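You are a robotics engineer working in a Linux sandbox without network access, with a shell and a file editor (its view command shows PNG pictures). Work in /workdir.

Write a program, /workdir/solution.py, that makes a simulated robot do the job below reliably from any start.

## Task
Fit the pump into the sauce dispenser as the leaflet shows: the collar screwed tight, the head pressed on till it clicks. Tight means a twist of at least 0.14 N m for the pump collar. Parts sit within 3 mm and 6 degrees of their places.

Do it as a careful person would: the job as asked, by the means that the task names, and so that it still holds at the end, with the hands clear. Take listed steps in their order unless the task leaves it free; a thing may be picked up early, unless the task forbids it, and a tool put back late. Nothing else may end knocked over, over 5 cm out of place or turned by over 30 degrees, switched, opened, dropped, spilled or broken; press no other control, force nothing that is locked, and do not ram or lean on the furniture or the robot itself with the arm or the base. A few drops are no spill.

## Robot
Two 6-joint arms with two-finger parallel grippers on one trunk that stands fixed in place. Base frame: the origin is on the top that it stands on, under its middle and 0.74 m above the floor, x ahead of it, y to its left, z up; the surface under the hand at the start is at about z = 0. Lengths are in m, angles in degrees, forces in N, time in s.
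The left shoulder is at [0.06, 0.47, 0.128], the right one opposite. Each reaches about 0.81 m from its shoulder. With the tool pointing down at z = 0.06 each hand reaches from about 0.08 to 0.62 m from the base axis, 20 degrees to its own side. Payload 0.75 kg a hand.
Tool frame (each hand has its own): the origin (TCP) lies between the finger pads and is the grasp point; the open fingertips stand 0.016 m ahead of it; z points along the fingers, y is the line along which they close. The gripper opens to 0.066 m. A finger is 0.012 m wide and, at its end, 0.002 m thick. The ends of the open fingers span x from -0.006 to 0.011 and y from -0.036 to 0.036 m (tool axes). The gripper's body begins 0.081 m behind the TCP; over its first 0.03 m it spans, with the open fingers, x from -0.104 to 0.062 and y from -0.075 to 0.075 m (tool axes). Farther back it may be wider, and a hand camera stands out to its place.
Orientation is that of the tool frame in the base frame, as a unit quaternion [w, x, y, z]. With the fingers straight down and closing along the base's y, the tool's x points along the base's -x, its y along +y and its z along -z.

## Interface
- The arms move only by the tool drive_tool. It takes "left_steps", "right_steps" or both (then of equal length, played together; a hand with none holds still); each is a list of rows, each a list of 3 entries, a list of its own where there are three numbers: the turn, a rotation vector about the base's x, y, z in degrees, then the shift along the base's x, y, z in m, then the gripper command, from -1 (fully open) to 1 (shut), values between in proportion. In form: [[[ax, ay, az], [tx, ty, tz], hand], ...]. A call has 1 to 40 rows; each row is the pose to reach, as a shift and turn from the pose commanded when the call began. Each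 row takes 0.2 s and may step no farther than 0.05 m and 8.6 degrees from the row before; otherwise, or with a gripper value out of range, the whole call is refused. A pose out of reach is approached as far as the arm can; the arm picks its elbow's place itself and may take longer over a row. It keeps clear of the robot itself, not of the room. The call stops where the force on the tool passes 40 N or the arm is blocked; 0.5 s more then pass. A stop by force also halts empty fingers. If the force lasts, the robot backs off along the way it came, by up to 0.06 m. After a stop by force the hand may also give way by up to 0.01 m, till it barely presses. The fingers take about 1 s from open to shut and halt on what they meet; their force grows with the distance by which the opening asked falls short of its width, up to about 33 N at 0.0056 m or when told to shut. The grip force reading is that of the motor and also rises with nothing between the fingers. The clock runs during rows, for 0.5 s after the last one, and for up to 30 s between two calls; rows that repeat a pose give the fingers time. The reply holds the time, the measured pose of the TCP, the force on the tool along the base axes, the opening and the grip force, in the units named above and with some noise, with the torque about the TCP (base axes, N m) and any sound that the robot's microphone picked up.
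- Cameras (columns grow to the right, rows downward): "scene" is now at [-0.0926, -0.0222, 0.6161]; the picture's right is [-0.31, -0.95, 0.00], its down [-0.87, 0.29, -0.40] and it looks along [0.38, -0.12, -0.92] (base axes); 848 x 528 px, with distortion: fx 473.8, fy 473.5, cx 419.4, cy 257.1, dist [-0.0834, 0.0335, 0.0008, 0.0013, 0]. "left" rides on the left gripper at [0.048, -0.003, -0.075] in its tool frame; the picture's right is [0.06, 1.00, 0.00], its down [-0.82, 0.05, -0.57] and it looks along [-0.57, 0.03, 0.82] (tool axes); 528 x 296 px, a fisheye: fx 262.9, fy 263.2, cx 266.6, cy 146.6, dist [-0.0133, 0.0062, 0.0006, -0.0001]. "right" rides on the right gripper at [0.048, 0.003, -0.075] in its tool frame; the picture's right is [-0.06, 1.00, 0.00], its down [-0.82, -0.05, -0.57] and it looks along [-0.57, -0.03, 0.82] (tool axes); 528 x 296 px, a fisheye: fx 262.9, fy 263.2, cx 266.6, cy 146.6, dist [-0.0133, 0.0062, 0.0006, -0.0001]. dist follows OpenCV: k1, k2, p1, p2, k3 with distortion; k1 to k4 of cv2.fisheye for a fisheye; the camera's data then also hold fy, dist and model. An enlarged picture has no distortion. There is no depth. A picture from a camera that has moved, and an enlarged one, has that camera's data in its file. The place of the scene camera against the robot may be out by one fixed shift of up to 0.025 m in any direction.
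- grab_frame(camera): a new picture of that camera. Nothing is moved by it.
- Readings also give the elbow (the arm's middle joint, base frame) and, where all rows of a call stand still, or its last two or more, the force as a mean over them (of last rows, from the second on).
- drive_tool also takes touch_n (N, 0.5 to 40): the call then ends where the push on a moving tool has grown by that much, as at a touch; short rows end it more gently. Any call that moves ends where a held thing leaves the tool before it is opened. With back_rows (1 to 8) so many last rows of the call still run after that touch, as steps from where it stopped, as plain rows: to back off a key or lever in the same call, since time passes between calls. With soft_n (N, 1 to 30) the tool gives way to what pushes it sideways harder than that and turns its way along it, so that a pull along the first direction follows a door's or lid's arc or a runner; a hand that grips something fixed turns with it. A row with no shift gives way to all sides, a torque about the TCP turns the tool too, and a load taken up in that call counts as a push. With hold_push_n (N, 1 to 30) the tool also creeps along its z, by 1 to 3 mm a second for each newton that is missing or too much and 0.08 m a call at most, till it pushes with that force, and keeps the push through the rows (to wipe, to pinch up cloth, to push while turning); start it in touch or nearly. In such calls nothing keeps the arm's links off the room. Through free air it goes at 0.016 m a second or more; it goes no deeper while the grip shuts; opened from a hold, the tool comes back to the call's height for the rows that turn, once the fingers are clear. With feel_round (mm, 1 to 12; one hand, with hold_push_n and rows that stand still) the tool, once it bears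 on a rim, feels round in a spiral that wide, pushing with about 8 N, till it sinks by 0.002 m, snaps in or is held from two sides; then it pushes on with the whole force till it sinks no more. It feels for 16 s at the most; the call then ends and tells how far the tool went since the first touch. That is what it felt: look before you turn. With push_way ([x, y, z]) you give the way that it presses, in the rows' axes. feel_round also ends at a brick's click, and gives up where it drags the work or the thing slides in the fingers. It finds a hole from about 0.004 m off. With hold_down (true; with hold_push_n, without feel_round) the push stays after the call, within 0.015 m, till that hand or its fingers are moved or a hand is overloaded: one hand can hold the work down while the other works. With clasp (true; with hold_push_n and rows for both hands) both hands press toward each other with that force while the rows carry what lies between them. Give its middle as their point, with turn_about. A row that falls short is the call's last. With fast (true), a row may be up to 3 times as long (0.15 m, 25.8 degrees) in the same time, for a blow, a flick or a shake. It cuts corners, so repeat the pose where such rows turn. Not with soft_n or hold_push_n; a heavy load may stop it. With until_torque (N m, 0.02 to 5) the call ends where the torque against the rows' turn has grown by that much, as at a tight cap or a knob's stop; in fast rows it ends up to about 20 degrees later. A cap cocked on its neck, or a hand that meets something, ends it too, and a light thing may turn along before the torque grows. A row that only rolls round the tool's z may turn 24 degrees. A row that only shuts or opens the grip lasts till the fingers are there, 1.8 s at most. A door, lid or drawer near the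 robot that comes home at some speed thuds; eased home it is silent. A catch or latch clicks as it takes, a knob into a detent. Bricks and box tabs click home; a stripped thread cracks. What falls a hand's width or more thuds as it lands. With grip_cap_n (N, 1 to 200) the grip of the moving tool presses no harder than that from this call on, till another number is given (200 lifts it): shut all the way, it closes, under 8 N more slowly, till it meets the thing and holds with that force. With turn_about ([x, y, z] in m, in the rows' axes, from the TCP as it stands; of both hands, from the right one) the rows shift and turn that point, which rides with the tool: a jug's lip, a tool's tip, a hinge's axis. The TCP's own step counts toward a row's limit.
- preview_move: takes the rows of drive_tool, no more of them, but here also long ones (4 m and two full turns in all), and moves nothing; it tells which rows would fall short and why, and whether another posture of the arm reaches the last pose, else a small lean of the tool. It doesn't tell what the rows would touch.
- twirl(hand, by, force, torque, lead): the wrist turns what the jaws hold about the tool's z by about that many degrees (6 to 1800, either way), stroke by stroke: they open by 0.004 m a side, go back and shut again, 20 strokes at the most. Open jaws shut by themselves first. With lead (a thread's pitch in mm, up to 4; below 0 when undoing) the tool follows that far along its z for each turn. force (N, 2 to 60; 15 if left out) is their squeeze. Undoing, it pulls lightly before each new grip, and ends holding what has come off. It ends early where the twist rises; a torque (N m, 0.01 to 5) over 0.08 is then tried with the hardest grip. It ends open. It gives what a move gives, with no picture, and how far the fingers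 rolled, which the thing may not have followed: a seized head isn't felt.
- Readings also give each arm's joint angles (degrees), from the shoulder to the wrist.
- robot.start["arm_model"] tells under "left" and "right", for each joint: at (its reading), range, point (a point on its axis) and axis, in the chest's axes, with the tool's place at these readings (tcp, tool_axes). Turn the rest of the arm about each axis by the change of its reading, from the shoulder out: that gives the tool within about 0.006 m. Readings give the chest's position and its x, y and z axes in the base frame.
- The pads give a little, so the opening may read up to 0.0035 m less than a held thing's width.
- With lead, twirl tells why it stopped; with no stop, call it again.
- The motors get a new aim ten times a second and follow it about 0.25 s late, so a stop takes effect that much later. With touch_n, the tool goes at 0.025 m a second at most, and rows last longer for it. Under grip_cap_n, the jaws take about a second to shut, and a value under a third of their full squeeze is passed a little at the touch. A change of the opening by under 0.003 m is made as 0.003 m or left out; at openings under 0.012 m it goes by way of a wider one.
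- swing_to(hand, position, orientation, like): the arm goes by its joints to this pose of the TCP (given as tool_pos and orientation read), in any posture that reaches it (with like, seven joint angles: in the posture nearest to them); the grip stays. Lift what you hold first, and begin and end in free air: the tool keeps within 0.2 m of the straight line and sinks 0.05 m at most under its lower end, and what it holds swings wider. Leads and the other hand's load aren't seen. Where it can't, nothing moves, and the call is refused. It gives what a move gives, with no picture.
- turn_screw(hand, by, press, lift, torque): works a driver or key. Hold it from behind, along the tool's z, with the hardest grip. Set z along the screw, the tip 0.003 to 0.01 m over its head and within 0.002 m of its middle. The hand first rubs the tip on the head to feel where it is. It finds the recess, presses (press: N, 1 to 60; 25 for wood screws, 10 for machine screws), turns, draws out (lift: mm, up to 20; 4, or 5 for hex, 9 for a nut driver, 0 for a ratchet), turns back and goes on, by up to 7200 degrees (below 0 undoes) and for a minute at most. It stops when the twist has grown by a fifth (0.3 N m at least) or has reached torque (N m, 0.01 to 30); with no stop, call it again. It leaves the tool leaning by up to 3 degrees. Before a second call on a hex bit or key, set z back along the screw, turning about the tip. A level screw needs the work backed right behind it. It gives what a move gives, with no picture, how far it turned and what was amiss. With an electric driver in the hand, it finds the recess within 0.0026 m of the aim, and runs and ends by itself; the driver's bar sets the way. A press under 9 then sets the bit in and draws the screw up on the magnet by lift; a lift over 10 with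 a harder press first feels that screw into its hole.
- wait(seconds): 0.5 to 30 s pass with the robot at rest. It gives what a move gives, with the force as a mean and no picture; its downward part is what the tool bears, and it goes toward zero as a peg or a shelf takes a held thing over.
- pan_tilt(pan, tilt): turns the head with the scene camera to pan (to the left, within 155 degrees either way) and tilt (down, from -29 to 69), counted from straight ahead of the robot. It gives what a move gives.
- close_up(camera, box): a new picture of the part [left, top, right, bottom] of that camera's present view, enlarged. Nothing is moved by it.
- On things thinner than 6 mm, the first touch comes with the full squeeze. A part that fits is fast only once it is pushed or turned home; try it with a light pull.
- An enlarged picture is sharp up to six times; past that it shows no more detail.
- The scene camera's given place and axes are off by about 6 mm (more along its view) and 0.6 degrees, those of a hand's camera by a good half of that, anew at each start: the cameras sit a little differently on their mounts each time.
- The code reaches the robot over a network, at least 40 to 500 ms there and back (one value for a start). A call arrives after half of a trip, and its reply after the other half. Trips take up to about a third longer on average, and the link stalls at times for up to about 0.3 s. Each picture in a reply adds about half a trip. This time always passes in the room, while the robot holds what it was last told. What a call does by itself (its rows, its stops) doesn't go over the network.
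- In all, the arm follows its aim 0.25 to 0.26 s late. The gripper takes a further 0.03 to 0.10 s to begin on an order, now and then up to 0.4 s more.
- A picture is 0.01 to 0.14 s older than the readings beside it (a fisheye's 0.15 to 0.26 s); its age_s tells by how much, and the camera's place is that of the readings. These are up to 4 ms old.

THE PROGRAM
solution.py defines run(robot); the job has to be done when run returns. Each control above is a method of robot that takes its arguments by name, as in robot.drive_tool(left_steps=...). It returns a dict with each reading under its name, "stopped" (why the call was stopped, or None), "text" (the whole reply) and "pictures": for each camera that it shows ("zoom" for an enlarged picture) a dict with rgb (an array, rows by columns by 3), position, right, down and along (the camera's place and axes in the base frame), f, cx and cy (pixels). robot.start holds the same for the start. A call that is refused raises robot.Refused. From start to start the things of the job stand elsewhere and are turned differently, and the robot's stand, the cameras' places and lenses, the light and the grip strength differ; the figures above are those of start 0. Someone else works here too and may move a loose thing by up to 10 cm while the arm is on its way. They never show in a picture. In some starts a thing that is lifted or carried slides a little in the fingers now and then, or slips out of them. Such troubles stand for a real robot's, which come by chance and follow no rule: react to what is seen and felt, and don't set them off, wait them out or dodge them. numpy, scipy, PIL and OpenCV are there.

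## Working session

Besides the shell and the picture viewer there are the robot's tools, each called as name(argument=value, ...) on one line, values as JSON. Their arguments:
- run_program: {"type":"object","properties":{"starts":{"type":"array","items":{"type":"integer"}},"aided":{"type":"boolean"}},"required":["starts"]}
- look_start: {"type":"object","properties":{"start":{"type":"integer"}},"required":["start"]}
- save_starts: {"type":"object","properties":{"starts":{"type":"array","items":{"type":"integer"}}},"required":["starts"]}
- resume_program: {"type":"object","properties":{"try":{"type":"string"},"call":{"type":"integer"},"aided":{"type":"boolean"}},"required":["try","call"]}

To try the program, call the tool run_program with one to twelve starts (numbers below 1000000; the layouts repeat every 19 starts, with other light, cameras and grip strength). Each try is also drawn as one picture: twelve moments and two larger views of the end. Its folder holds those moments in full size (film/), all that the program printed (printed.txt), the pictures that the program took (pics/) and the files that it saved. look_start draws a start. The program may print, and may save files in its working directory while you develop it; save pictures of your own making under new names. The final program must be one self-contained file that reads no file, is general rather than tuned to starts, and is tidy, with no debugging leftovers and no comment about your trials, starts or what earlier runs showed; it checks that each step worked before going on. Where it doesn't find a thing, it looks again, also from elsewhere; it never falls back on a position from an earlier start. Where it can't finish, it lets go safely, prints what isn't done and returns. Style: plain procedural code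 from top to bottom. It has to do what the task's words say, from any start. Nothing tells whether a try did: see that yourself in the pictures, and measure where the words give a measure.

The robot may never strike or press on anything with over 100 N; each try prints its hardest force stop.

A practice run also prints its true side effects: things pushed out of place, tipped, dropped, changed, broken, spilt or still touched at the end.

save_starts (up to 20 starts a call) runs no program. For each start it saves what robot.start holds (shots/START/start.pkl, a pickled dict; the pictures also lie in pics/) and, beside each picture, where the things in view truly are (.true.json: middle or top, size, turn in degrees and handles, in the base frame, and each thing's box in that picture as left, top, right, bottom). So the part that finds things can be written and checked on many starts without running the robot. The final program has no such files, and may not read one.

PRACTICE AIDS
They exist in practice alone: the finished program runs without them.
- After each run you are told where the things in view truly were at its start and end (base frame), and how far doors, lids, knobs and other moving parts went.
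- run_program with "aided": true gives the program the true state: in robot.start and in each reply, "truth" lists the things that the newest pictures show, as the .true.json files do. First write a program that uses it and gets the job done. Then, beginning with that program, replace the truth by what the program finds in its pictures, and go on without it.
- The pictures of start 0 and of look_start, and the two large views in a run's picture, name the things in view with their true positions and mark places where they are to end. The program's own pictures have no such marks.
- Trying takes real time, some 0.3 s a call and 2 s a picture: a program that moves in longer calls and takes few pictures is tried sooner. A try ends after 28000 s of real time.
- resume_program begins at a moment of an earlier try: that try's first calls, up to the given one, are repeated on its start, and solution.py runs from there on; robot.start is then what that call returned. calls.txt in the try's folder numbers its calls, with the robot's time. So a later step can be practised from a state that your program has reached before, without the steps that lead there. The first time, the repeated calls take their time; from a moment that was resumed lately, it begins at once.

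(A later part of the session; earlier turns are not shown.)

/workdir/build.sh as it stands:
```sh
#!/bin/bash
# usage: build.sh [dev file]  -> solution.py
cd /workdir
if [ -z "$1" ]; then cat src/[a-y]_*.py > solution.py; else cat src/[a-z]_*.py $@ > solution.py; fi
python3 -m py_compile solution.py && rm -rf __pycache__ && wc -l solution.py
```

```bash
cd /workdir && cp -r src bak/src_4 && ./build.sh && wc -l src/*.py solution.py && cat src/a_base.py src/b_vision.py
```

```text
1521 solution.py
   213 src/a_base.py
   223 src/b_vision.py
   302 src/c_arm.py
   198 src/d_search.py
   134 src/e_plan.py
   376 src/f_steps.py
    75 src/g_run.py
    79 src/z_debug.py
  1521 solution.py
  3121 total
"""Fit the pump into the sauce dispenser: barrel, spring, plunger, collar, head.

The things are found with the scene camera and measured by fitting the edges of
their shapes to enlarged pictures. Each part is taken and set in under the eye
of the hand's camera, which sees the part and its seat in the same picture, so
that the errors of the arm's readings cancel.

Poses are 4 x 4 matrices in metres; shapes are in millimetres, z up from the foot.
"""
from itertools import product

import cv2
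import numpy as np
from scipy.spatial.transform import Rotation

MM = 0.001
HANDS = ("left", "right")
UP = np.array([0.0, 0.0, 1.0])
inv = np.linalg.inv
norm = np.linalg.norm

now = {}       # the robot, its last reply, what the hands do and hold, the corrections of readings
things = {}    # name -> pose, for everything that stands free in the room
fitted = {}    # name -> pose on the dispenser, for the parts that are in
held = {}      # of the part in a hand: its name, the hand, and its pose in the tool frame


def need(condition, trouble):
    if not condition:
        raise RuntimeError(trouble)


# ---------------------------------------------------------------- geometry

def unit(v):
    return v / (norm(v, axis=-1, keepdims=True) + 1e-12)


def frame(position=(0, 0, 0), rotation=np.eye(3)):
    T = np.eye(4)
    T[:3, :3], T[:3, 3] = rotation, position
    return T


def turn(vector):
    return Rotation.from_rotvec(vector, degrees=True).as_matrix()


def rotvec(rotation):
    return Rotation.from_matrix(rotation).as_rotvec(degrees=True)


def rz(angle):
    c, s = np.cos(np.radians(angle)), np.sin(np.radians(angle))
    return np.array([[c, -s, 0], [s, c, 0], [0, 0, 1]])


def ry(angle):
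    c, s = np.cos(np.radians(angle)), np.sin(np.radians(angle))
    return np.array([[c, 0, s], [0, 1, 0], [-s, 0, c]])


def spin(angle):
    return frame(rotation=rz(angle))


def rise(height):
    return frame(UP * height)


def apply(T, points):
    return np.asarray(points) @ T[:3, :3].T + T[:3, 3]


def bearing(vector):
    return np.degrees(np.arctan2(vector[1], vector[0]))


def wrap(angle):
    return (angle + 180) % 360 - 180


def angle_between(a, b):
    return np.degrees(np.arccos(np.clip(unit(a) @ unit(b), -1, 1)))


def with_axis(T, axis):
    """The pose T, tipped the shortest way till its z lies along axis."""
    return frame(T[:3, 3], turn(unit(np.cross(T[:3, 2], axis)) * angle_between(T[:3, 2], axis)) @ T[:3, :3])


# ------------------------------------------------------------------ shapes
# rings (radius, z), lines (from, to) and rods (from, to, radius) give edges, sampled every
# step; tubes (bore, radius, foot, top) and hulls (half-spaces) are the solid; grain is the
# finest detail that the shape is true to.

def hull(*planes):
    planes = np.array(planes, float)
    return planes / norm(planes[:, :3], axis=1, keepdims=True)


def box(low, high):
    return hull(*np.column_stack([np.vstack([np.eye(3), -np.eye(3)]), np.r_[high, np.negative(low)]]))


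def polygon(*corners):
    return list(zip(corners, corners[1:] + corners[:1]))


def rectangle(x, y, z):
    return polygon((-x, -y, z), (x, -y, z), (x, y, z), (-x, y, z))


def fingers(width):
    """The two fingers and the gripper's body, in the tool frame."""
    y = width / MM / 2
    lines, hulls = [], [box((-50, -75, -200), (40, 75, -81))]
    for s in (1, -1):
        lines += [((8.2, s * y, 15.8), end) for end in ((-2.1, s * y, 15.8), (13.8, s * (y + 10.3), -10))]
        lines += [((-2.1, s * y, 15.8), (-10.9, s * (y + 1.5), -20))]
        hulls.append(hull((0, -s, 0, -y - 0.5), (0, s, 0.5, y + 11.5), (0, s, 0, y + 42), (1, 0, 0.21, 12.3),
                          (-1, 0, 0.24, 6.5), (0, 0, 1, 16.5), (0, 0, -1, 81)))
    return dict(step=0.5, lines=lines, hulls=hulls)


SHAPES = {
    "dispenser": dict(step=2, lines=rectangle(62, 75, 102), rings=[(22, 102), (22, 118.8), (16.7, 120)],
                      tubes=[(15.5, 22, 102, 118.8)], hulls=[box((-62, -75, 0), (62, 75, 102))]),
    "block": dict(step=3, lines=rectangle(95, 32, 36), hulls=[box((-95, -32, 0), (95, 32, 36))]),
    "leaflet": dict(step=8, grain=1.5,
                    lines=[((x, -93, 2), (x, 53, 265)) for x in (-211, -101, -1, 100, 210)]
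                    + [((-210, y, z), (210, y, z)) for y, z in ((-93, 2), (-25, 124), (53, 265))],
                    hulls=[hull((0, -263, 146, 24751), (1, 0, 0, 210), (-1, 0, 0, 211), (0, 1, 0, 97),
                                (0, 0, 1, 265), (0, 0, -1, 0))]),
    "barrel": dict(step=1.2, rings=[(6, 0), (14.75, 43.8), (20, 92), (20, 95), (16, 112), (13, 112), (11.5, 110.6)],
                   tubes=[(0, 6, 0, 40), (0, 14.75, 43.8, 48), (11.5, 14.75, 48, 92), (11.5, 20, 92, 95),
                          (11.5, 16, 95, 111.9)]),
    "spring": dict(step=1, grain=0.35, rings=[(9.6, 0.9), (9.6, 38.9), (8.2, 38.2)], tubes=[(8, 9.85, 2, 38)]),
    "plunger": dict(step=0.7, rings=[(11.1, 1), (11.1, 14.2), (11.1, 16.1), (11.1, 21), (6.5, 48.5), (4.5, 56.8),
                                     (3.3, 58)],
                    tubes=[(0, 11.1, 1, 21), (0, 6.5, 21, 48.5), (0, 4.5, 48.5, 56.8)]),
    "collar": dict(step=1.2, rings=[(25.7, 0), (26.3, 36.75), (25.15, 38), (7, 38)],
                   tubes=[(22.5, 25.7, 0, 4), (22.5, 26.5, 4, 33), (7, 26.3, 33, 36.75), (7, 25.15, 36.75, 38)]),
    "head": dict(step=1, rings=[(17, 0), (17, 21.4), (14.5, 24)], rods=[((0, -20, 15.8), (0, -58, 12.6), 4.5)],
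                 tubes=[(0, 17, 0, 21.4), (0, 14.5, 21.4, 24)], hulls=[box((-3, -72, 9), (3, 0, 17))]),
}


def distance_to(shape, points):
    """A lower bound on the distance (mm) from points to a shape's solid."""
    found = [(points @ h[:, :3].T - h[:, 3]).max(1) for h in shape.get("hulls", ())]
    for _, radius, foot, top in shape.get("tubes", ()):
        side = norm(points[:, :2], axis=1) - radius
        end = np.maximum(foot - points[:, 2], points[:, 2] - top)
        found.append(np.minimum(np.maximum(side, end), 0) + np.hypot(np.maximum(side, 0), np.maximum(end, 0)))
    return np.min(found, axis=0)


def hidden(shape, points, eye):
    """Which points the shape's solid hides from the eye."""
    ray = eye - points
    ray = np.where(np.abs(ray) < 1e-9, 1e-9, ray)
    skin = 0.15
    out = np.zeros(len(points), bool)
    for bore, radius, foot, top in shape.get("tubes", ()):
        ends = np.clip(np.sort((np.array([foot + skin, top - skin]) - points[:, 2:]) / ray[:, 2:]), 0, 1)
        nearest = np.clip(-(points[:, :2] * ray[:, :2]).sum(1) / (ray[:, :2] ** 2).sum(1), *ends.T)
        r = [norm(points[:, :2] + t[:, None] * ray[:, :2], axis=1) for t in (nearest, *ends.T)]
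        out |= (ends[:, 1] > ends[:, 0]) & (r[0] < radius - skin) & (np.maximum(r[1], r[2]) > bore + skin)
    for h in shape.get("hulls", ()):
        rate = ray @ h[:, :3].T + 1e-12
        t = (h[:, 3] - skin - points @ h[:, :3].T) / rate
        out |= np.where(rate < 0, t, 0).max(1).clip(0) < np.where(rate > 0, t, 1).min(1).clip(None, 1)
    return out


def curves(shape, eye):
    """Points and tangents along the edges and limbs of a shape, as seen from the eye."""
    step, points, tangents = shape["step"], [], []
    for radius, z in shape.get("rings", ()):
        a = np.linspace(0, 2 * np.pi, int(2 * np.pi * radius / step) + 6, endpoint=False)
        points.append(np.column_stack([radius * np.cos(a), radius * np.sin(a), np.full(len(a), z)]))
        tangents.append(np.column_stack([-np.sin(a), np.cos(a), 0 * a]))
    lines = [np.array(line, float) for line in shape.get("lines", ())]
    rods = [((0, 0, foot), (0, 0, top), radius) for _, radius, foot, top in shape.get("tubes", ())]
    for a, b, radius in rods + shape.get("rods", []):
        ends = np.array([a, b], float)
        along = unit(ends[1] - ends[0])
        out = eye - ends[0] - along * ((eye - ends[0]) @ along)
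        c = radius / (norm(out) + 1e-9)
        if c < 0.98:
            lines += [ends + radius * (unit(out) * c + s * np.cross(along, unit(out)) * np.sqrt(1 - c * c))
                      for s in (1, -1)]
    for a, b in lines:
        n = int(norm(b - a) / step) + 1
        points.append(a + np.outer((np.arange(n) + 0.5) / n, b - a))
        tangents.append(np.tile(unit(b - a), (n, 1)))
    return np.vstack(points), np.vstack(tangents)


def extent(model, T):
    """Points (m) that span a model: a list of (shape, pose within the model)."""
    return np.vstack([apply(T @ at, curves(shape, np.array([900.0, 0, 400]))[0] * MM) for shape, at in model])


def model_of(name):
    """A thing as a list of (shape, pose within it); the dispenser comes with the parts that show on it."""
    parts = [(SHAPES[part], at) for part, at in fitted.items() if name == "dispenser" and part != "spring"]
    return [(SHAPES[name], np.eye(4))] + parts


def placed(model, T):
    return [(shape, T @ at) for shape, at in model]


# ------------------------------------------------------------------ vision

def stated_pose(picture):
    axes = np.column_stack([picture["right"], picture["down"], picture["along"]])
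    return frame(picture["position"], Rotation.from_matrix(axes).as_matrix())


def camera_pose(camera):
    if camera == "scene":
        return now["scene_error"] @ now["scene_stated"]
    return tool_pose(camera) @ now["mount"][camera]


def frame_pixels(camera, points):
    """Where points lie in the camera's own, distorted frame, and which are inside it."""
    lens = now["robot"].start["pictures"][camera]
    c = apply(inv(camera_pose(camera)), points)
    r = norm(c[:, :2], axis=1) + 1e-9
    t = np.arctan2(r, c[:, 2])
    if lens.get("model") != "fisheye":
        t = np.tan(np.minimum(t, 1.0))
    k = lens.get("dist", (0, 0))
    pixels = c[:, :2] * (t * (1 + k[0] * t ** 2 + k[1] * t ** 4) / r)[:, None] * lens["f"] + [lens["cx"], lens["cy"]]
    size = np.array(lens["rgb"].shape[1::-1])
    return pixels, ((pixels > 0) & (pixels < size)).all(1), size


def enlarge(camera, area):
    """An enlarged picture of an area of the frame, with its gradients and the camera's pose."""
    reply = now["robot"].close_up(camera=camera, box=[int(round(v)) for v in area])
    picture = dict(reply["pictures"]["zoom"], camera=camera)
    if camera == "scene":
        now["scene_stated"] = stated_pose(picture)
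    picture["T"] = camera_pose(camera)
    return add_gradients(picture)


def whole_scene():
    return enlarge("scene", np.r_[0, 0, frame_pixels("scene", UP[None])[2]])


def add_gradients(picture):
    image = cv2.GaussianBlur(np.sqrt(picture["rgb"].astype(np.float32) / 255 + 0.01), (0, 0), 1.0)
    picture["gx"] = cv2.Sobel(image, cv2.CV_32F, 1, 0, scale=0.125)
    picture["gy"] = cv2.Sobel(image, cv2.CV_32F, 0, 1, scale=0.125)
    picture["noise"] = 2.5 * np.sqrt(np.median((picture["gx"] ** 2 + picture["gy"] ** 2).sum(2))) + 0.001
    return picture


def picture_of(camera, points, margin):
    """An enlarged picture that shows the points with a margin (m); None if they are out of view."""
    spread = np.vstack([points + margin * s * axis for axis in camera_pose(camera)[:3, :2].T for s in (1, -1)])
    pixels, inside, size = frame_pixels(camera, spread)
    if inside.mean() < 0.15:
        return None
    low, high = pixels[inside].min(0), pixels[inside].max(0)
    half = np.maximum((high - low) / 2, size / 12)
    middle = np.clip((low + high) / 2, half, size - half)
    return enlarge(camera, np.r_[middle - half, middle + half])


def project(picture, points):
    c = (points - picture["T"][:3, 3]) @ picture["T"][:3, :3]
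    return c[..., :2] / np.maximum(c[..., 2:], 1e-3) * picture["f"] + [picture["cx"], picture["cy"]]


def outline(model, T, picture, blockers=()):
    """The model's visible edge points: in the room, in the picture, and their normals there."""
    eye = picture["T"][:3, 3]
    points, tangents = [], []
    for shape, at in placed(model, T):
        p, t = curves(shape, apply(inv(at), eye) / MM)
        points.append(apply(at, p * MM))
        tangents.append(t @ at[:3, :3].T)
    points, tangents = np.vstack(points), np.vstack(tangents)
    pixels = project(picture, points)
    seen = ((pixels > 3) & (pixels < np.array(picture["rgb"].shape[1::-1]) - 4)).all(1)
    for shape, at in placed(model, T) + list(blockers):
        seen &= ~hidden(shape, apply(inv(at), points) / MM, apply(inv(at), eye) / MM)
    along = unit(project(picture, points + tangents * 1e-4) - pixels)
    return points[seen], pixels[seen], np.column_stack([-along[:, 1], along[:, 0]])[seen]


def nearest_edges(picture, pixels, normals, reach):
    """Along each normal, the offset of the best edge within reach (px), and how clear it is."""
    offsets = np.arange(-reach - 0.5, reach + 0.51, 0.5)
    along = normals[:, ::-1] * [1, -1]
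    gx = gy = 0
    for slide in (-1.5, 0, 1.5):
        at = ((pixels + slide * along)[:, None] + offsets[:, None] * normals[:, None]).astype(np.float32)
        gx = gx + cv2.remap(picture["gx"], at, None, cv2.INTER_LINEAR) / 3
        gy = gy + cv2.remap(picture["gy"], at, None, cv2.INTER_LINEAR) / 3
    across, lengthwise = (norm(gx * d[:, None, :1] + gy * d[:, None, 1:], axis=2) for d in (normals, along))
    clear = (across ** 2 - 3 * lengthwise ** 2) / (across ** 2 + lengthwise ** 2 + picture["noise"] ** 2)
    a, b, c = across[:, :-2], across[:, 1:-1], across[:, 2:]
    clear = clear[:, 1:-1].clip(0) * ((b >= a) & (b > c))
    best = np.arange(len(b)), np.argmax(clear * b ** 0.25 * np.exp(-(offsets[1:-1] / reach) ** 2), 1)
    between = np.clip(0.25 * (a - c)[best] / np.minimum((a - 2 * b + c)[best], -1e-9), -0.25, 0.25)
    return offsets[1:-1][best[1]] + between, clear[best]


def fit(model, T, picture, doubt, blockers=(), reaches=(10, 6, 4, 3, 2, 2), expected=None):
    """The pose that lays the model's edges on the picture's, and the share of them that match.

    doubt is how far the expected pose may be off: sideways and in height (mm), in tilt and in turn (degrees).
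    """
    expected = T if expected is None else expected
    prior = np.diag(np.repeat(np.r_[np.multiply(doubt[:2], MM), np.radians(doubt[2:])], [2, 1, 2, 1]) ** -2.0)
    for reach in reaches:
        points, pixels, normals = outline(model, T, picture, blockers)
        if len(points) < 20:
            return T, 0.0
        offsets, clear = nearest_edges(picture, pixels, normals, reach)
        J = np.column_stack([((project(picture, points + 1e-5 * e) - pixels) * normals).sum(1) / 1e-5
                             for e in np.eye(3)])
        J = np.hstack([J, np.cross(points - T[:3, 3], J)])
        pull = np.r_[expected[:3, 3] - T[:3, 3], np.radians(rotvec(expected[:3, :3] @ T[:3, :3].T))]
        step = np.zeros(6)
        for spread in reach / np.array([1, 2, 3, 4]):
            weight = 0.25 * clear / (1 + ((offsets - J @ step) / spread) ** 2) ** 2
            step = np.linalg.solve(J.T @ (J * weight[:, None]) + prior, J.T @ (weight * offsets) + prior @ pull)
        T = frame(T[:3, 3] + step[:3], turn(np.degrees(step[3:])) @ T[:3, :3])
    return T, float(np.mean(clear * np.exp(-(offsets - J @ step) ** 2)))


def edge_directions(picture, blur):
    """Two maps that tell how strongly, and which way, an edge runs near each pixel."""
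    if ("edges", blur) not in picture:
        gx, gy = picture["gx"], picture["gy"]
        xx, yy, xy = (gx * gx).sum(2), (gy * gy).sum(2), (gx * gy).sum(2)
        maps = np.dstack([xx - yy, 2 * xy]) / (xx + yy + 2 * picture["noise"] ** 2)[..., None]
        picture["edges", blur] = cv2.GaussianBlur(maps.astype(np.float32), (0, 0), blur)
    return picture["edges", blur]


def sweep(model, T, picture, span, blockers=(), keep=3):
    """The best few shifts of the model within span (m), as (score, pose)."""
    points, _, normals = outline(model, T, picture, blockers)
    if len(points) < 20:
        return []
    every = max(1, len(points) // 120)
    points, normals = points[::every], normals[::every]
    sight = points.mean(0) - picture["T"][:3, 3]
    pixel = norm(sight) / picture["f"]
    stride = max(1.5, span / pixel / 28)
    size = norm(points - points.mean(0), axis=1).max()
    across = np.arange(-span, span + 1e-9, stride * pixel)
    layers = int(np.clip(span / (1.5 * stride * pixel * norm(sight) / size), 1, 4))
    grid = np.stack(np.meshgrid(across, across, np.linspace(-span, span, 2 * layers + 1) * 0.7), -1).reshape(-1, 3)
    shifts = grid @ with_axis(picture["T"], sight)[:3, :3].T
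    at = project(picture, points + shifts[:, None]).astype(np.float32)
    maps = edge_directions(picture, round(stride * 0.8, 1))
    wanted = np.column_stack([normals[:, 0] ** 2 - normals[:, 1] ** 2, 2 * normals[:, 0] * normals[:, 1]])
    score = (cv2.remap(maps, at, None, cv2.INTER_NEAREST) * wanted).sum(2).mean(1)
    found = []
    for _ in range(keep):
        i = score.argmax()
        found.append((score[i], frame(shifts[i]) @ T))
        score[norm(grid[:, :2] - grid[i, :2], axis=1) < 3 * stride * pixel] = -1
    return found


def coarsened(picture, model, T):
    """The picture with no finer detail than the model is true to."""
    grain = min(shape.get("grain", 0.12) for shape, _ in model) * MM
    k = norm(T[:3, 3] - picture["T"][:3, 3]) / grain / picture["f"]
    if k > 0.9:
        return picture
    return add_gradients(dict(rgb=cv2.resize(picture["rgb"], None, fx=k, fy=k, interpolation=cv2.INTER_AREA),
                              T=picture["T"], f=picture["f"] * k,
                              cx=(picture["cx"] + 0.5) * k - 0.5, cy=(picture["cy"] + 0.5) * k - 0.5))


def match(model, T, picture, span, doubt, blockers=()):
    """Search for the model within span (m) of T, then fit it: its pose and the share of edges that match."""
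    if picture is None:
        return T, 0.0
    picture = coarsened(picture, model, T)
    starts = [T] + [start for _, start in sweep(model, T, picture, span, blockers)]
    rough = [fit(model, start, picture, doubt, blockers, (16, 10, 6, 4, 3), T) for start in starts]
    rough.append(fit(model, T, picture, doubt, blockers, (4, 3, 3)))
    best, _ = max(rough, key=lambda found: found[1] - 0.03 * (norm(found[0][:3, 3] - T[:3, 3]) / span) ** 2)
    return fit(model, best, picture, doubt, blockers, (4, 3, 2, 2), T)


def in_the_way(*without):
    """All that may hide something from a camera: what stands on the table, the hands and what they hold."""
    found = furnishings(*without) + [(fingers(opening(hand)), tool_pose(hand)) for hand in HANDS]
    if held and held["name"] not in without:
        found.append((SHAPES[held["name"]], held_pose()))
    return found


def calibrate_scene():
    """Correct the place of the scene camera by where it sees the foot of its own mast."""
    model = [(dict(step=2, rings=[(50, 38)], hulls=[box((-60, -60, 0), (-30, 60, 40))]), frame([0.001, 0, 0]))]
    picture = picture_of("scene", extent(model, np.eye(4)), 0.045)
    seen, quality = match(model, np.eye(4), picture, 0.04, (25, 15, 0.01, 0.01))
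    if quality > 0.45:
        now["scene_error"] = inv(seen) @ now["scene_error"]
    return quality > 0.45


def calibrate_mount(hand):
    """Correct the place of a hand's camera by where it sees its own fingers."""
    model, T = [(dict(fingers(opening(hand)), hulls=[]), np.eye(4))], tool_pose(hand)
    picture = picture_of(hand, extent(model, T), 0.008)
    seen, quality = match(model, T, picture, 0.012, (4, 4, 0.25, 0.25))
    if quality > 0.65:
        now["mount"][hand] = inv(seen) @ picture["T"]
    return quality > 0.65


def register(hand, seen, known):
    """Correct a hand's readings, so that what it saw at one pose lies at the pose where it is known to be."""
    roll = spin(joints_now(hand)[5])
    error = roll @ inv(now["read"][hand]) @ known @ inv(seen) @ tool_pose(hand) @ inv(roll)
    if norm(error[:3, 3]) > 0.032 or norm(rotvec(error[:3, :3])) > 13:
        return False
    now["skew"][hand] = error
    return True
```

```bash
cd /workdir && cat src/c_arm.py src/d_search.py
```

```text
# -------------------------------------------------------------------- arms

UPPER_ARM, ELBOW_OFFSET, FOREARM, HAND_LENGTH = 0.3059, 11.31, 0.3, 0.1997
OPEN = 0.066
SLACK = np.array([0.19, 0.68, 0.47, 0.15, 0.25, 0.2])   # degrees by which friction holds each joint back


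def take_readings(reply):
    """Keep a reply's readings; True if its call ran to the end."""
    now["reply"] = reply
    for hand in HANDS:
        w, x, y, z = reply[hand + "_orientation"]
        now["read"][hand] = frame(reply[hand + "_tool_pos"], Rotation.from_quat([x, y, z, w]).as_matrix())
    return not reply.get("stopped")


def skew(hand, roll):
    """How the tool truly lies from its reading, at an angle of the last joint."""
    return spin(-roll) @ now["skew"][hand] @ spin(roll)


def tool_pose(hand):
    return now["read"][hand] @ skew(hand, joints_now(hand)[5])


def held_pose():
    return tool_pose(held["hand"]) @ held["pose"]


def as_read(hand, T):
    """What the readings say when the tool is truly at T."""
    q = wrist_solution(hand, T @ inv(skew(hand, wrist_solution(hand, T)[5])))
    return T @ inv(skew(hand, q[5]))


def opening(hand):
    return now["reply"][hand + "_gripper_width"]


def gripping(hand, name):
    return abs(opening(hand) / MM + 1.2 - WAYS[name]["width"]) < 1.8


def holding(hand=None):
    """Whether the hand, or either hand, holds a part; a part that the fingers have lost is forgotten."""
    if held and opening(held["hand"]) < 0.004:
        held.clear()
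    return bool(held) and hand in (None, held["hand"])


def shoulder(hand):
    start = now["robot"].start
    return np.add(start["chest position"], start["arm_model"][hand]["point"][1])


def joints_now(hand):
    mirror = 1 if hand == "right" else -1
    return np.delete(now["reply"][hand + "_joint angles"], 2) * [mirror, 1, 1, mirror, 1, mirror]


def reading_at(hand, q):
    """The elbow's place and the tool's pose as they are read at six joint angles."""
    elbow = shoulder(hand) + UPPER_ARM * (rz(q[0]) @ ry(q[1] + ELBOW_OFFSET))[:, 2]
    fore = rz(q[0]) @ ry(q[1] + q[2])
    rotation = fore @ rz(q[3]) @ ry(q[4]) @ rz(q[5])
    return elbow, frame(elbow + FOREARM * fore[:, 2] + HAND_LENGTH * rotation[:, 2], rotation)


def arm_at(hand, q):
    elbow, T = reading_at(hand, q)
    return elbow, T @ skew(hand, q[5])


def wrist_solution(hand, T):
    """Joint angles that give a reading, with the elbow up and the wrist bent down."""
    wrist = T[:3, 3] - HAND_LENGTH * T[:3, 2] - shoulder(hand)
    d = np.clip(norm(wrist), 0.02, UPPER_ARM + FOREARM - 1e-5)
    lean = np.degrees(np.arctan2(norm(wrist[:2]), wrist[2]))
    upper, fore = (np.degrees(np.arccos((a * a + d * d - b * b) / (2 * a * d)))
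                   for a, b in ((UPPER_ARM, FOREARM), (FOREARM, UPPER_ARM)))
    W = (rz(bearing(wrist)) @ ry(lean + fore)).T @ T[:3, :3]
    return np.array([bearing(wrist), lean - upper - ELBOW_OFFSET, upper + fore + ELBOW_OFFSET,
                     bearing(W[:, 2]), angle_between(W[:, 2], UP), bearing([-W[2, 0], W[2, 1]])])


def joints_for(hand, T):
    """Joint angles for a tool pose, away from their limits; None if there are none."""
    q = wrist_solution(hand, as_read(hand, T))
    within = (q > [-165, -98, 27, -140, 12, -168]) & (q < [165, 66, 166, 140, 123, 168])
    return q if within.all() else None


def hand_spheres(width):
    """Spheres (x, y, z, radius in the tool frame) that cover the gripper."""
    spheres = [(0.003, s * (width / 2 + 0.8 * r), z, r) for s in (1, -1)
               for z, r in ((0.011, 0.005), (0, 0.008), (-0.015, 0.012), (-0.035, 0.017), (-0.06, 0.021))]
    spheres += [(x, y, -0.099, 0.02) for x in (-0.03, 0.007, 0.044) for y in np.linspace(-0.057, 0.057, 5)]
    spheres += [(x, y, z, 0.02) for x in (-0.058, -0.086) for y in (-0.025, 0.025) for z in (-0.099, -0.13)]
    return np.array(spheres + [(0.048, 0, -0.08, 0.014)] + [(0, 0, z, 0.045) for z in (-0.135, -0.17, -0.2)])


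def fixed_parts():
    """The camera's mast, its foot and the feet of the arms."""
    mast = dict(step=40, tubes=[(0, 17, 0, 560)]), frame([0.016, 0, 0], ry(-16.4))
    feet = [(dict(step=20, tubes=[(0, 105, 0, 15), (0, 65, 0, 165)]), frame(shoulder(hand) * [1, 1, 0]))
            for hand in HANDS]
    return [mast, (dict(step=20, tubes=[(0, 50, 0, 38), (0, 45, 0, 65)]), np.eye(4))] + feet


def furnishings(*without):
    """Everything that stands on the table, as (shape, pose)."""
    found = fixed_parts()
    for name, T in things.items():
        if name not in without:
            found += placed(model_of(name), T)
    return [(shape, at) for shape, at in found if not any(shape is SHAPES[name] for name in without)]


def obstacles(*without):
    return [(shape, inv(T)) for shape, T in furnishings(*without)]


def clearance(hand, q, around, width=OPEN, load=None, fingertips=True):
    """How far (m) the arm, and the load (points in the tool frame), stay from the table and the obstacles."""
    elbow, T = arm_at(hand, q)
    spheres = hand_spheres(width)[0 if fingertips else 10:]
    if load is not None:
        spheres = np.vstack([spheres, np.column_stack([load, np.zeros(len(load))])])
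    wrist = T[:3, 3] - HAND_LENGTH * T[:3, 2]
    points = np.vstack([apply(T, spheres[:, :3]), np.linspace(wrist, elbow, 7)[1:]])
    radii = np.r_[spheres[:, 3], np.full(6, 0.035)]
    gaps = [distance_to(shape, apply(back, points) / MM) * MM - radii for shape, back in around]
    upper_arm = np.linspace(shoulder(hand), elbow, 8)[:6]
    folded = norm(points[:len(spheres), None] - upper_arm, axis=2).min(1) - spheres[:, 3] - 0.03
    return min(np.min(gaps), folded.min(), (points[:, 2] - radii + 0.02 * (radii < 0.009)).min())


def rows_for(hand, steps):
    return {hand + "_steps": [[rotvec(rotation).tolist(), list(map(float, shift)), now["grip"][hand]]
                              for rotation, shift in steps]}


def send(hand, steps, **options):
    """Play steps (turn matrix, shift) from the commanded pose; False if the move was stopped."""
    sag = now["aim"][hand] @ now["read"][hand][:3, :3].T
    done = take_readings(now["robot"].drive_tool(**rows_for(hand, steps), **options))
    now["aim"][hand] = turn(rotvec(steps[-1][0] @ now["aim"][hand] if done else sag @ now["read"][hand][:3, :3]))
    return done


def drive(hand, poses, **options):
    """Run through poses a row apart and come to rest, leading each joint by its slack; False if stopped."""
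    q = wrist_solution(hand, now["read"][hand])
    lead = np.clip(now["ordered"][hand] - q, -SLACK, SLACK)
    orders = [reading_at(hand, q + lead)[1]]
    for T in poses + poses[-1:]:
        last, q = q, wrist_solution(hand, as_read(hand, T))
        lead = np.clip(lead + SLACK * (q - last) / 0.025, -SLACK, SLACK)
        orders += line(orders[-1], reading_at(hand, q + lead)[1], 0.047, 8.2)
    now["ordered"][hand] = q + lead
    sag = now["aim"][hand] @ orders[0][:3, :3].T
    for i in range(0, len(orders) - 1, 40):
        if not send(hand, [(sag @ T[:3, :3] @ now["aim"][hand].T, T[:3, 3] - orders[i][:3, 3])
                           for T in orders[i + 1:i + 41]], **options):
            now["ordered"][hand] = wrist_solution(hand, now["read"][hand])
            return False
    return True


def stay(hand, rows=2, **options):
    return send(hand, [(np.eye(3), np.zeros(3))] * rows, **options)


def line(a, b, step, angle=5):
    """Poses from a to b, at most a step (m) and an angle apart."""
    shift, twist = b[:3, 3] - a[:3, 3], rotvec(b[:3, :3] @ a[:3, :3].T)
    n = int(max(norm(shift) / step, norm(twist) / angle)) + 1
    return [frame(a[:3, 3] + shift * k / n, turn(twist * k / n) @ a[:3, :3]) for k in range(1, n + 1)]


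def glide(hand, T, step=0.015, **options):
    return drive(hand, line(tool_pose(hand), T, step), **options)


def settle(hand, T, sideways=0.6, height=1.5):
    """Bring the tool to T, and take out what the joints' friction leaves, to within so many mm."""
    moved = glide(hand, T)
    for _ in range(5):
        at = tool_pose(hand)
        shift, twist = T[:3, 3] - at[:3, 3], rotvec(T[:3, :3] @ at[:3, :3].T)
        if not moved or (norm(shift[:2]) < sideways * MM and abs(shift[2]) < height * MM and norm(twist) < 0.7):
            break
        moved = drive(hand, [frame(at[:3, 3] + (0.8 * shift).clip(-0.004, 0.004),
                                   turn((0.7 * twist).clip(-2, 2)) @ at[:3, :3])])
    return moved


def bear_down(hand, T, depth):
    """Lower the command by a depth (m), and steer the yielding arm back onto the line and the lean of T."""
    at = tool_pose(hand)
    goal = frame(at[:3, 3] + (T[:3, 3] - at[:3, 3]) * [0.7, 0.7, 0] - depth * UP, T[:3, :3])
    return drive(hand, line(at, goal, 0.002))


def lower(hand, T):
    """Lower the tool to T by short steps, pushing only lightly on what holds it up, and take that push off again."""
    ahead = 0
    while ahead < 0.014 and tool_pose(hand)[2, 3] > T[2, 3] + 0.0015:
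        height = tool_pose(hand)[2, 3]
        depth = np.clip(height - T[2, 3], 0.003, 0.005)
        if not bear_down(hand, T, depth):
            return
        ahead += depth - (height - tool_pose(hand)[2, 3])
    if ahead > 0.009:
        bear_down(hand, T, 0.007 - ahead)


def set_grip(hand, width, force=200):
    now["grip"][hand] = float(np.clip(1 - 2 * width / OPEN, -1, 1))
    stay(hand, grip_cap_n=force)


def joint_path(hand, stations):
    """Joint angles, a row apart, through the stations."""
    path = []
    for a, b in zip(stations, stations[1:]):
        fine = [arm_at(hand, q)[1] for q in np.linspace(a, b, 9)]
        rows = max(max(norm(U[:3, 3] - V[:3, 3]) / 0.038, norm(rotvec(U[:3, :3] @ V[:3, :3].T)) / 7.5)
                   for U, V in zip(fine, fine[1:]))
        path += list(np.linspace(a, b, int(8 * rows) + 2)[1:])
    return path


def inward(hand, T):
    return unit((shoulder(hand) - T[:3, 3]) * [1, 1, 0])


def raised(hand, T, height, draw):
    """Joint angles for T lifted to a height and drawn in toward the shoulder, by more where the arm is too short."""
    for more in (0, 0.04, 0.08, 0.13, 0.2, -0.05, -0.1):
        q = joints_for(hand, frame(UP * (height - T[2, 3]) + (draw + more) * inward(hand, T)) @ T)
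        if q is not None:
            return q
    return None


def route(hand, q_from, q_to, load=None, width=OPEN):
    """The shortest of a few paths between two postures that keeps clear of things, or else the clearest."""
    around = obstacles()
    ends = [(arm_at(hand, q)[1], q) for q in (q_from, q_to)]
    wanted = min([0.025] + [clearance(hand, q, around, width, load) - 0.002 for _, q in ends])
    best = (-1, None)
    for draw, height in product((0, 0.1, 0.24), (0, 0.2, 0.25, 0.3, 0.36, 0.42)):
        over = [raised(hand, T, height, draw) for T, _ in ends if T[2, 3] < height - 0.01]
        path = joint_path(hand, [q_from] + [q for q in over if q is not None] + [q_to])
        gap = min(clearance(hand, q, around, width, load) for q in path)
        if gap >= wanted:
            return path
        best = max(best, (gap, path), key=lambda b: b[0])
    return best[1] if best[0] > 0 else None


def travel(hand, T):
    """Take the tool, and what it holds, to T through free air; False if it didn't get there."""
    goal = joints_for(hand, T)
    if goal is None:
        return False
    now["goal"] = hand, goal
    for _ in range(2):
        load = extent(model_of(held["name"]), held["pose"])[::20] if holding(hand) else None
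        path = route(hand, joints_now(hand), goal, load, opening(hand))
        if path is None or not drive(hand, [arm_at(hand, q)[1] for q in path]):
            return False
        at = tool_pose(hand)
        if norm(at[:3, 3] - T[:3, 3]) < 0.02 and norm(rotvec(at[:3, :3] @ T[:3, :3].T)) < 6:
            return True
    return False


def within_reach(hand, T):
    """Whether the robot itself finds that the arm gets to T, and a little nearer in, without meeting its body."""
    path = route(hand, joints_now(hand), joints_for(hand, rise(0.045) @ T))
    if path is None:
        return False
    poses = [reading_at(hand, q)[1] for q in path[::-(len(path) // 30 + 1)][::-1]]
    poses += [as_read(hand, frame(draw * inward(hand, T)) @ T) for draw in (0, 0.008)]
    at = now["read"][hand]
    steps = [(U[:3, :3] @ at[:3, :3].T, U[:3, 3] - at[:3, 3]) for U in poses]
    return "fall short" not in now["robot"].preview_move(**rows_for(hand, steps))["text"]


def tool_rotation(heading, pitch):
    """Fingers down and closing level, tipped forward by pitch along a heading."""
    return rz(heading) @ ry(180 - pitch)


def park(hand):
    """Take a hand out of the way, high on its own side."""
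    T = frame(shoulder(hand) * [1, 1, 0] + [0.24, 0, 0.35], tool_rotation(0, 0))
    return norm(tool_pose(hand)[:3, 3] - T[:3, 3]) < 0.03 or travel(hand, T)


# --------------------------------------------------------------- searching
# A tone is a range of brightness, blueness and greenness against the brown table. A thing
# is looked for where the points of its first pattern have its tone and those of the second have not.

TONES = dict(light=((0.15, 0.25, -9), (9, 9, 9)), grey=((-0.2, 0.23, -9), (9, 9, 9)),
             dark=((-9, 0.3, -9), (-0.1, 9, 9)), wood=((0.2, -0.5, 0.025), (9, 0.1, 9)),
             orange=((-9, -9, -9), (9, -0.55, 9)))
PATTERNS = {
    "leaflet": ("light", dict(step=60, lines=polygon((-198, -86, 14), (198, -86, 14), (198, -44, 90), (-198, -44, 90))),
                dict(step=50, lines=polygon((-225, -44, 90), (-225, -107, 0), (225, -107, 0), (225, -44, 90))[:3])),
    "dispenser": ("light", dict(step=30, lines=rectangle(54, 67, 102)), dict(step=30, lines=rectangle(70, 83, 102))),
    "block": ("wood", dict(step=25, lines=rectangle(88, 25, 36)), dict(step=25, lines=rectangle(103, 40, 36))),
    "barrel": ("grey", dict(step=15, rings=[(9, 55), (9, 75), (14, 112)]), dict(step=30, rings=[(32, 45), (34, 100)])),
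    "spring": ("light", dict(step=15, rings=[(6, 15), (6, 33)]), dict(step=15, rings=[(26, 22)])),
    "plunger": ("orange", dict(step=15, rings=[(7, 14), (3, 42)]), dict(step=15, rings=[(28, 25)])),
    "collar": ("dark", dict(step=15, rings=[(19, 10), (19, 36)]), dict(step=20, rings=[(45, 19)])),
    "head": ("light", dict(step=4, rings=[(11, 22)], lines=[((0, -22, 15), (0, -66, 12))] * 2),
             dict(step=8, lines=polygon((-13, -70, 12), (-27, 0, 12), (0, 29, 12), (27, 0, 12), (13, -70, 12))[:4])),
}
LYING = {"barrel": frame([-0.06, 0, 0.01], ry(83.8)), "spring": frame([-0.02, 0, 0.01], ry(90)),
         "plunger": frame([-0.02, 0, 0.0115], ry(95)), "collar": frame([-0.019, 0, 0.0263], ry(90))}
ROUND = ("barrel", "spring", "plunger", "collar")
FOUND = dict(leaflet=0.45, dispenser=0.45, block=0.55, barrel=0.45, spring=0.4, plunger=0.42, collar=0.42, head=0.47)


def pattern(name, which):
    return curves(PATTERNS[name][which], UP)[0] * MM


def levelled(seen, T, picture):
    """A seen pose, brought along the line of sight to the height and the tilt of T."""
    eye, place = picture["T"][:3, 3], seen[:3, 3]
    return frame(eye + (place - eye) * (T[2, 3] - eye[2]) / (place[2] - eye[2]),
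                 rz(rotvec(seen[:3, :3] @ T[:3, :3].T)[2]) @ T[:3, :3])


def tone_map(picture, tone, known):
    """1 where a pixel has the tone, 0 where it hasn't, 0.5 where a known thing is in the way."""
    colour = np.log(cv2.GaussianBlur(picture["rgb"].astype(np.float32), (0, 0), 0.8) + 8)
    colour = colour @ np.array([[1 / 3, -1, -0.5], [1 / 3, 0, 1], [1 / 3, 1, -0.5]], np.float32)
    colour -= np.median(colour[colour[..., 1] <= np.percentile(colour[..., 1], 40)], 0)
    found = ((colour > TONES[tone][0]) & (colour < TONES[tone][1])).all(2).astype(np.float32)
    for shape, at in known:
        points = apply(at, curves(shape, apply(inv(at), picture["T"][:3, 3]) / MM)[0] * MM)
        points = points[(points - picture["T"][:3, 3]) @ picture["T"][:3, 2] > 0.03]
        if len(points):
            cv2.fillConvexPoly(found, cv2.convexHull(project(picture, points).astype(np.int32)), 0.5)
    return found


def tones_at(picture, tones, places, points):
    """The tone under each of the points, when they are shifted to each of the places."""
    at = project(picture, places[:, None] + points).astype(np.float32)
    return np.vstack([cv2.remap(tones, part, None, cv2.INTER_NEAREST, borderValue=0.5)
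                      for part in np.array_split(at, len(at) // 30000 + 1)])


def guesses(name, rest, picture):
    """The likeliest few poses on the table for a thing that rests in a given way, as (score, pose)."""
    known = furnishings(name)
    tones = tone_map(picture, PATTERNS[name][0], known)
    inner, outer = apply(rest, pattern(name, 1)), apply(rest, pattern(name, 2))
    middle = inner.mean(0) * [1, 1, 0]
    inner, outer = inner - middle, outer - middle
    step = np.clip(np.ptp(inner, axis=0).max() / 30, 0.004, 0.01)
    table = np.stack(np.meshgrid(np.arange(-0.3, 0.75, step), np.arange(-0.6, 0.6, step), 0), -1).reshape(-1, 3)
    table = table[norm(table - picture["T"][:3, 3], axis=1) < (1 if picture["camera"] == "scene" else 0.45)]
    places = table[(tones_at(picture, tones, table, inner[::len(inner) // 10]) == 1).mean(1) > 0.15]
    poses, scores = [], []
    for yaw in range(0, 1 if name in ROUND and rest[2, 2] > 0.5 else 360, 8) if len(places) else ():
        within, around = (tones_at(picture, tones, places, points @ rz(yaw).T).mean(1) for points in (inner, outer))
        scores.append(within - around)
        poses.append(np.column_stack([places - rz(yaw) @ middle, np.full(len(places), yaw)]))
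    found, scores, poses = [], np.ravel(scores), np.reshape(poses, (-1, 4))
    while len(found) < 6 and scores.max(initial=0) > 0.3:
        score, pose = scores.max(), poses[scores.argmax()]
        scores[(norm(poses[:, :2] - pose[:2], axis=1) < 0.025) & (abs(wrap(poses[:, 3] - pose[3])) < 45)] = 0
        T = frame(pose[:3], rz(pose[3])) @ rest
        seen, quality = fit(model_of(name), T, picture, (10, 2, 0.3, 8), known, (6, 4, 3, 2, 2))
        found.append((score + quality, levelled(seen, T, picture)))
    return found


def recognise(name, camera, T):
    """Zoom in on a guessed pose, and note the thing's pose if its edges match there."""
    picture = picture_of(camera, extent(model_of(name), T), 0.03)
    model, around = model_of(name), in_the_way(name)
    seen, quality = match(model, T, picture, 0.025, (15, 5, 1 if camera == "scene" else 2.5, 8), around)
    if quality < FOUND[name] or len(outline(model, seen, picture, around)[0]) < 0.25 * len(extent(model, seen)):
        return False
    things[name] = levelled(seen, T, picture)
    return True


def locate(name, camera, overview):
    """Look for a thing in a camera's view: where it was, in the block's holes, standing, or lying."""
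    places = [things[name]] if name in things else []
    if name in ("spring", "plunger") and "block" in things:
        holes = [things["block"] @ frame([x, 0, 0.026]) for x in (0, 0.06, -0.06)]
        tones = tone_map(overview, PATTERNS[name][0], ())
        places += [T for T in holes if tones_at(overview, tones, T[None, :3, 3], pattern(name, 1)).mean() > 0.3]
    if any(recognise(name, camera, T) for T in places):
        return True
    for rest in [np.eye(4)] + ([LYING[name]] if name in LYING else []):
        for score, T in sorted(guesses(name, rest, overview), key=lambda guess: -guess[0])[:3]:
            if score > 0.7 and recognise(name, camera, T):
                return True
    return False


def survey():
    """With the hands out of the way, see where everything is that is neither fitted nor held."""
    for hand in HANDS:
        park(hand)
    overview = whole_scene()
    last = things.get("dispenser")
    locate("leaflet", "scene", overview)
    if not locate("dispenser", "scene", overview):
        things.pop("dispenser", None)
    for name in ("block", "collar", "head", "barrel", "plunger", "spring"):
        if name not in fitted and name != held.get("name"):
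            locate(name, "scene", overview)
    find("dispenser")
    if last is None or norm(things["dispenser"][:3, 3] - last[:3, 3]) > 0.006:
        now["checked"].clear()


def viewpoints(point, distance, hands, pitches=(0, 12, 24, 36)):
    """Poses from which a hand's camera sees a point from a distance, the easiest first, as (cost, hand, pose)."""
    around, found = obstacles(), []
    screens = [(shape, back) for shape, back in around if distance_to(shape, apply(back, [point]) / MM)[0] > 15]
    sight = frame([0.048 - distance * 0.35, 0, -0.075 + distance * 0.937])
    for hand, heading, pitch in product(hands, range(0, 360, 15), pitches):
        T = frame(point, tool_rotation(heading, pitch)) @ inv(sight)
        cost = strain(hand, [T], around, OPEN, 0.03) + ((pitch - 15) / 20) ** 2
        eye = (T @ now["mount"][hand])[:3, 3]
        if cost < np.inf and not any(hidden(shape, apply(back, [point]) / MM, apply(back, eye) / MM)[0]
                                     for shape, back in screens):
            found.append((cost, hand, T))
    return sorted(found, key=lambda view: view[0])


def free_hands():
    return [hand for hand in HANDS if not holding(hand)]


def go_and_look(views):
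    """Take a hand to the first of the views that it can get to; that hand, or None."""
    for _, hand, T in views[:3]:
        park(HANDS[hand == "left"])
        if travel(hand, T):
            return hand
    return None


def find(name):
    """Make sure that a thing's place is known: the hands look for it where the scene camera has not found it."""
    eye = camera_pose("scene")[:3, 3]
    behind = [things[screen][:3, 3] + gap * unit((things[screen][:3, 3] - eye) * [1, 1, 0])
              for screen, gap in (("dispenser", 0.135), ("block", 0.07)) if screen in things]
    elsewhere = [(-0.12, 0, 0)] + [(x, y, 0) for x in (0.15, 0.42, -0.1) for y in (0.24, -0.24)]
    for point in behind + elsewhere:
        if name in things:
            return
        views = viewpoints(point + (0.13 if name == "dispenser" else 0.03) * UP, 0.3, free_hands())
        if views and "dispenser" in things:
            check_hand(views[0][1])
        hand = go_and_look(views)
        overview = hand and picture_of(hand, np.array([point]), 0.18)
        if overview:
            locate(name, hand, overview)
    need(name in things, f"the {name} is not to be found")


def read_label(picture):
    """Tell from a picture which of the dispenser's two narrow faces has the label, and make that its -y face.

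    The label shows as a dark stripe between two light ones.
    """
    eye = picture["T"][:3, 3]
    seen, quality = match(model_of("dispenser"), things["dispenser"], picture, 0.008, (5, 5, 1, 1),
                          in_the_way("dispenser"))
    grid = np.array([(x, -76, z) for z in range(22, 86, 3) for x in range(-40, 41, 5)]) * MM
    for yaw in (0, 180):
        points, outward = apply(seen @ spin(yaw), grid), -(seen @ spin(yaw))[:3, 1]
        pixels = project(picture, points)
        shown = ((pixels > 0) & (pixels < picture["rgb"].shape[1::-1])).all(1)
        for shape, at in in_the_way("dispenser"):
            shown &= ~hidden(shape, apply(inv(at), points) / MM, apply(inv(at), eye) / MM)
        if quality > SEEN and unit(eye - points.mean(0)) @ outward > 0.17 and shown.reshape(-1, 17).sum(1).min() > 11:
            blue = cv2.remap(picture["rgb"][..., 2], pixels.astype(np.float32)[None], None, cv2.INTER_LINEAR)
            rows = np.median(np.log(blue.reshape(-1, 17) + 8.0), axis=1)
            stripe = np.minimum(np.maximum.accumulate(rows), np.maximum.accumulate(rows[::-1])[::-1]) - rows
            things["dispenser"] = things["dispenser"] @ spin(yaw if stripe.max() > 0.4 else yaw + 180)
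            return True
    return False
```

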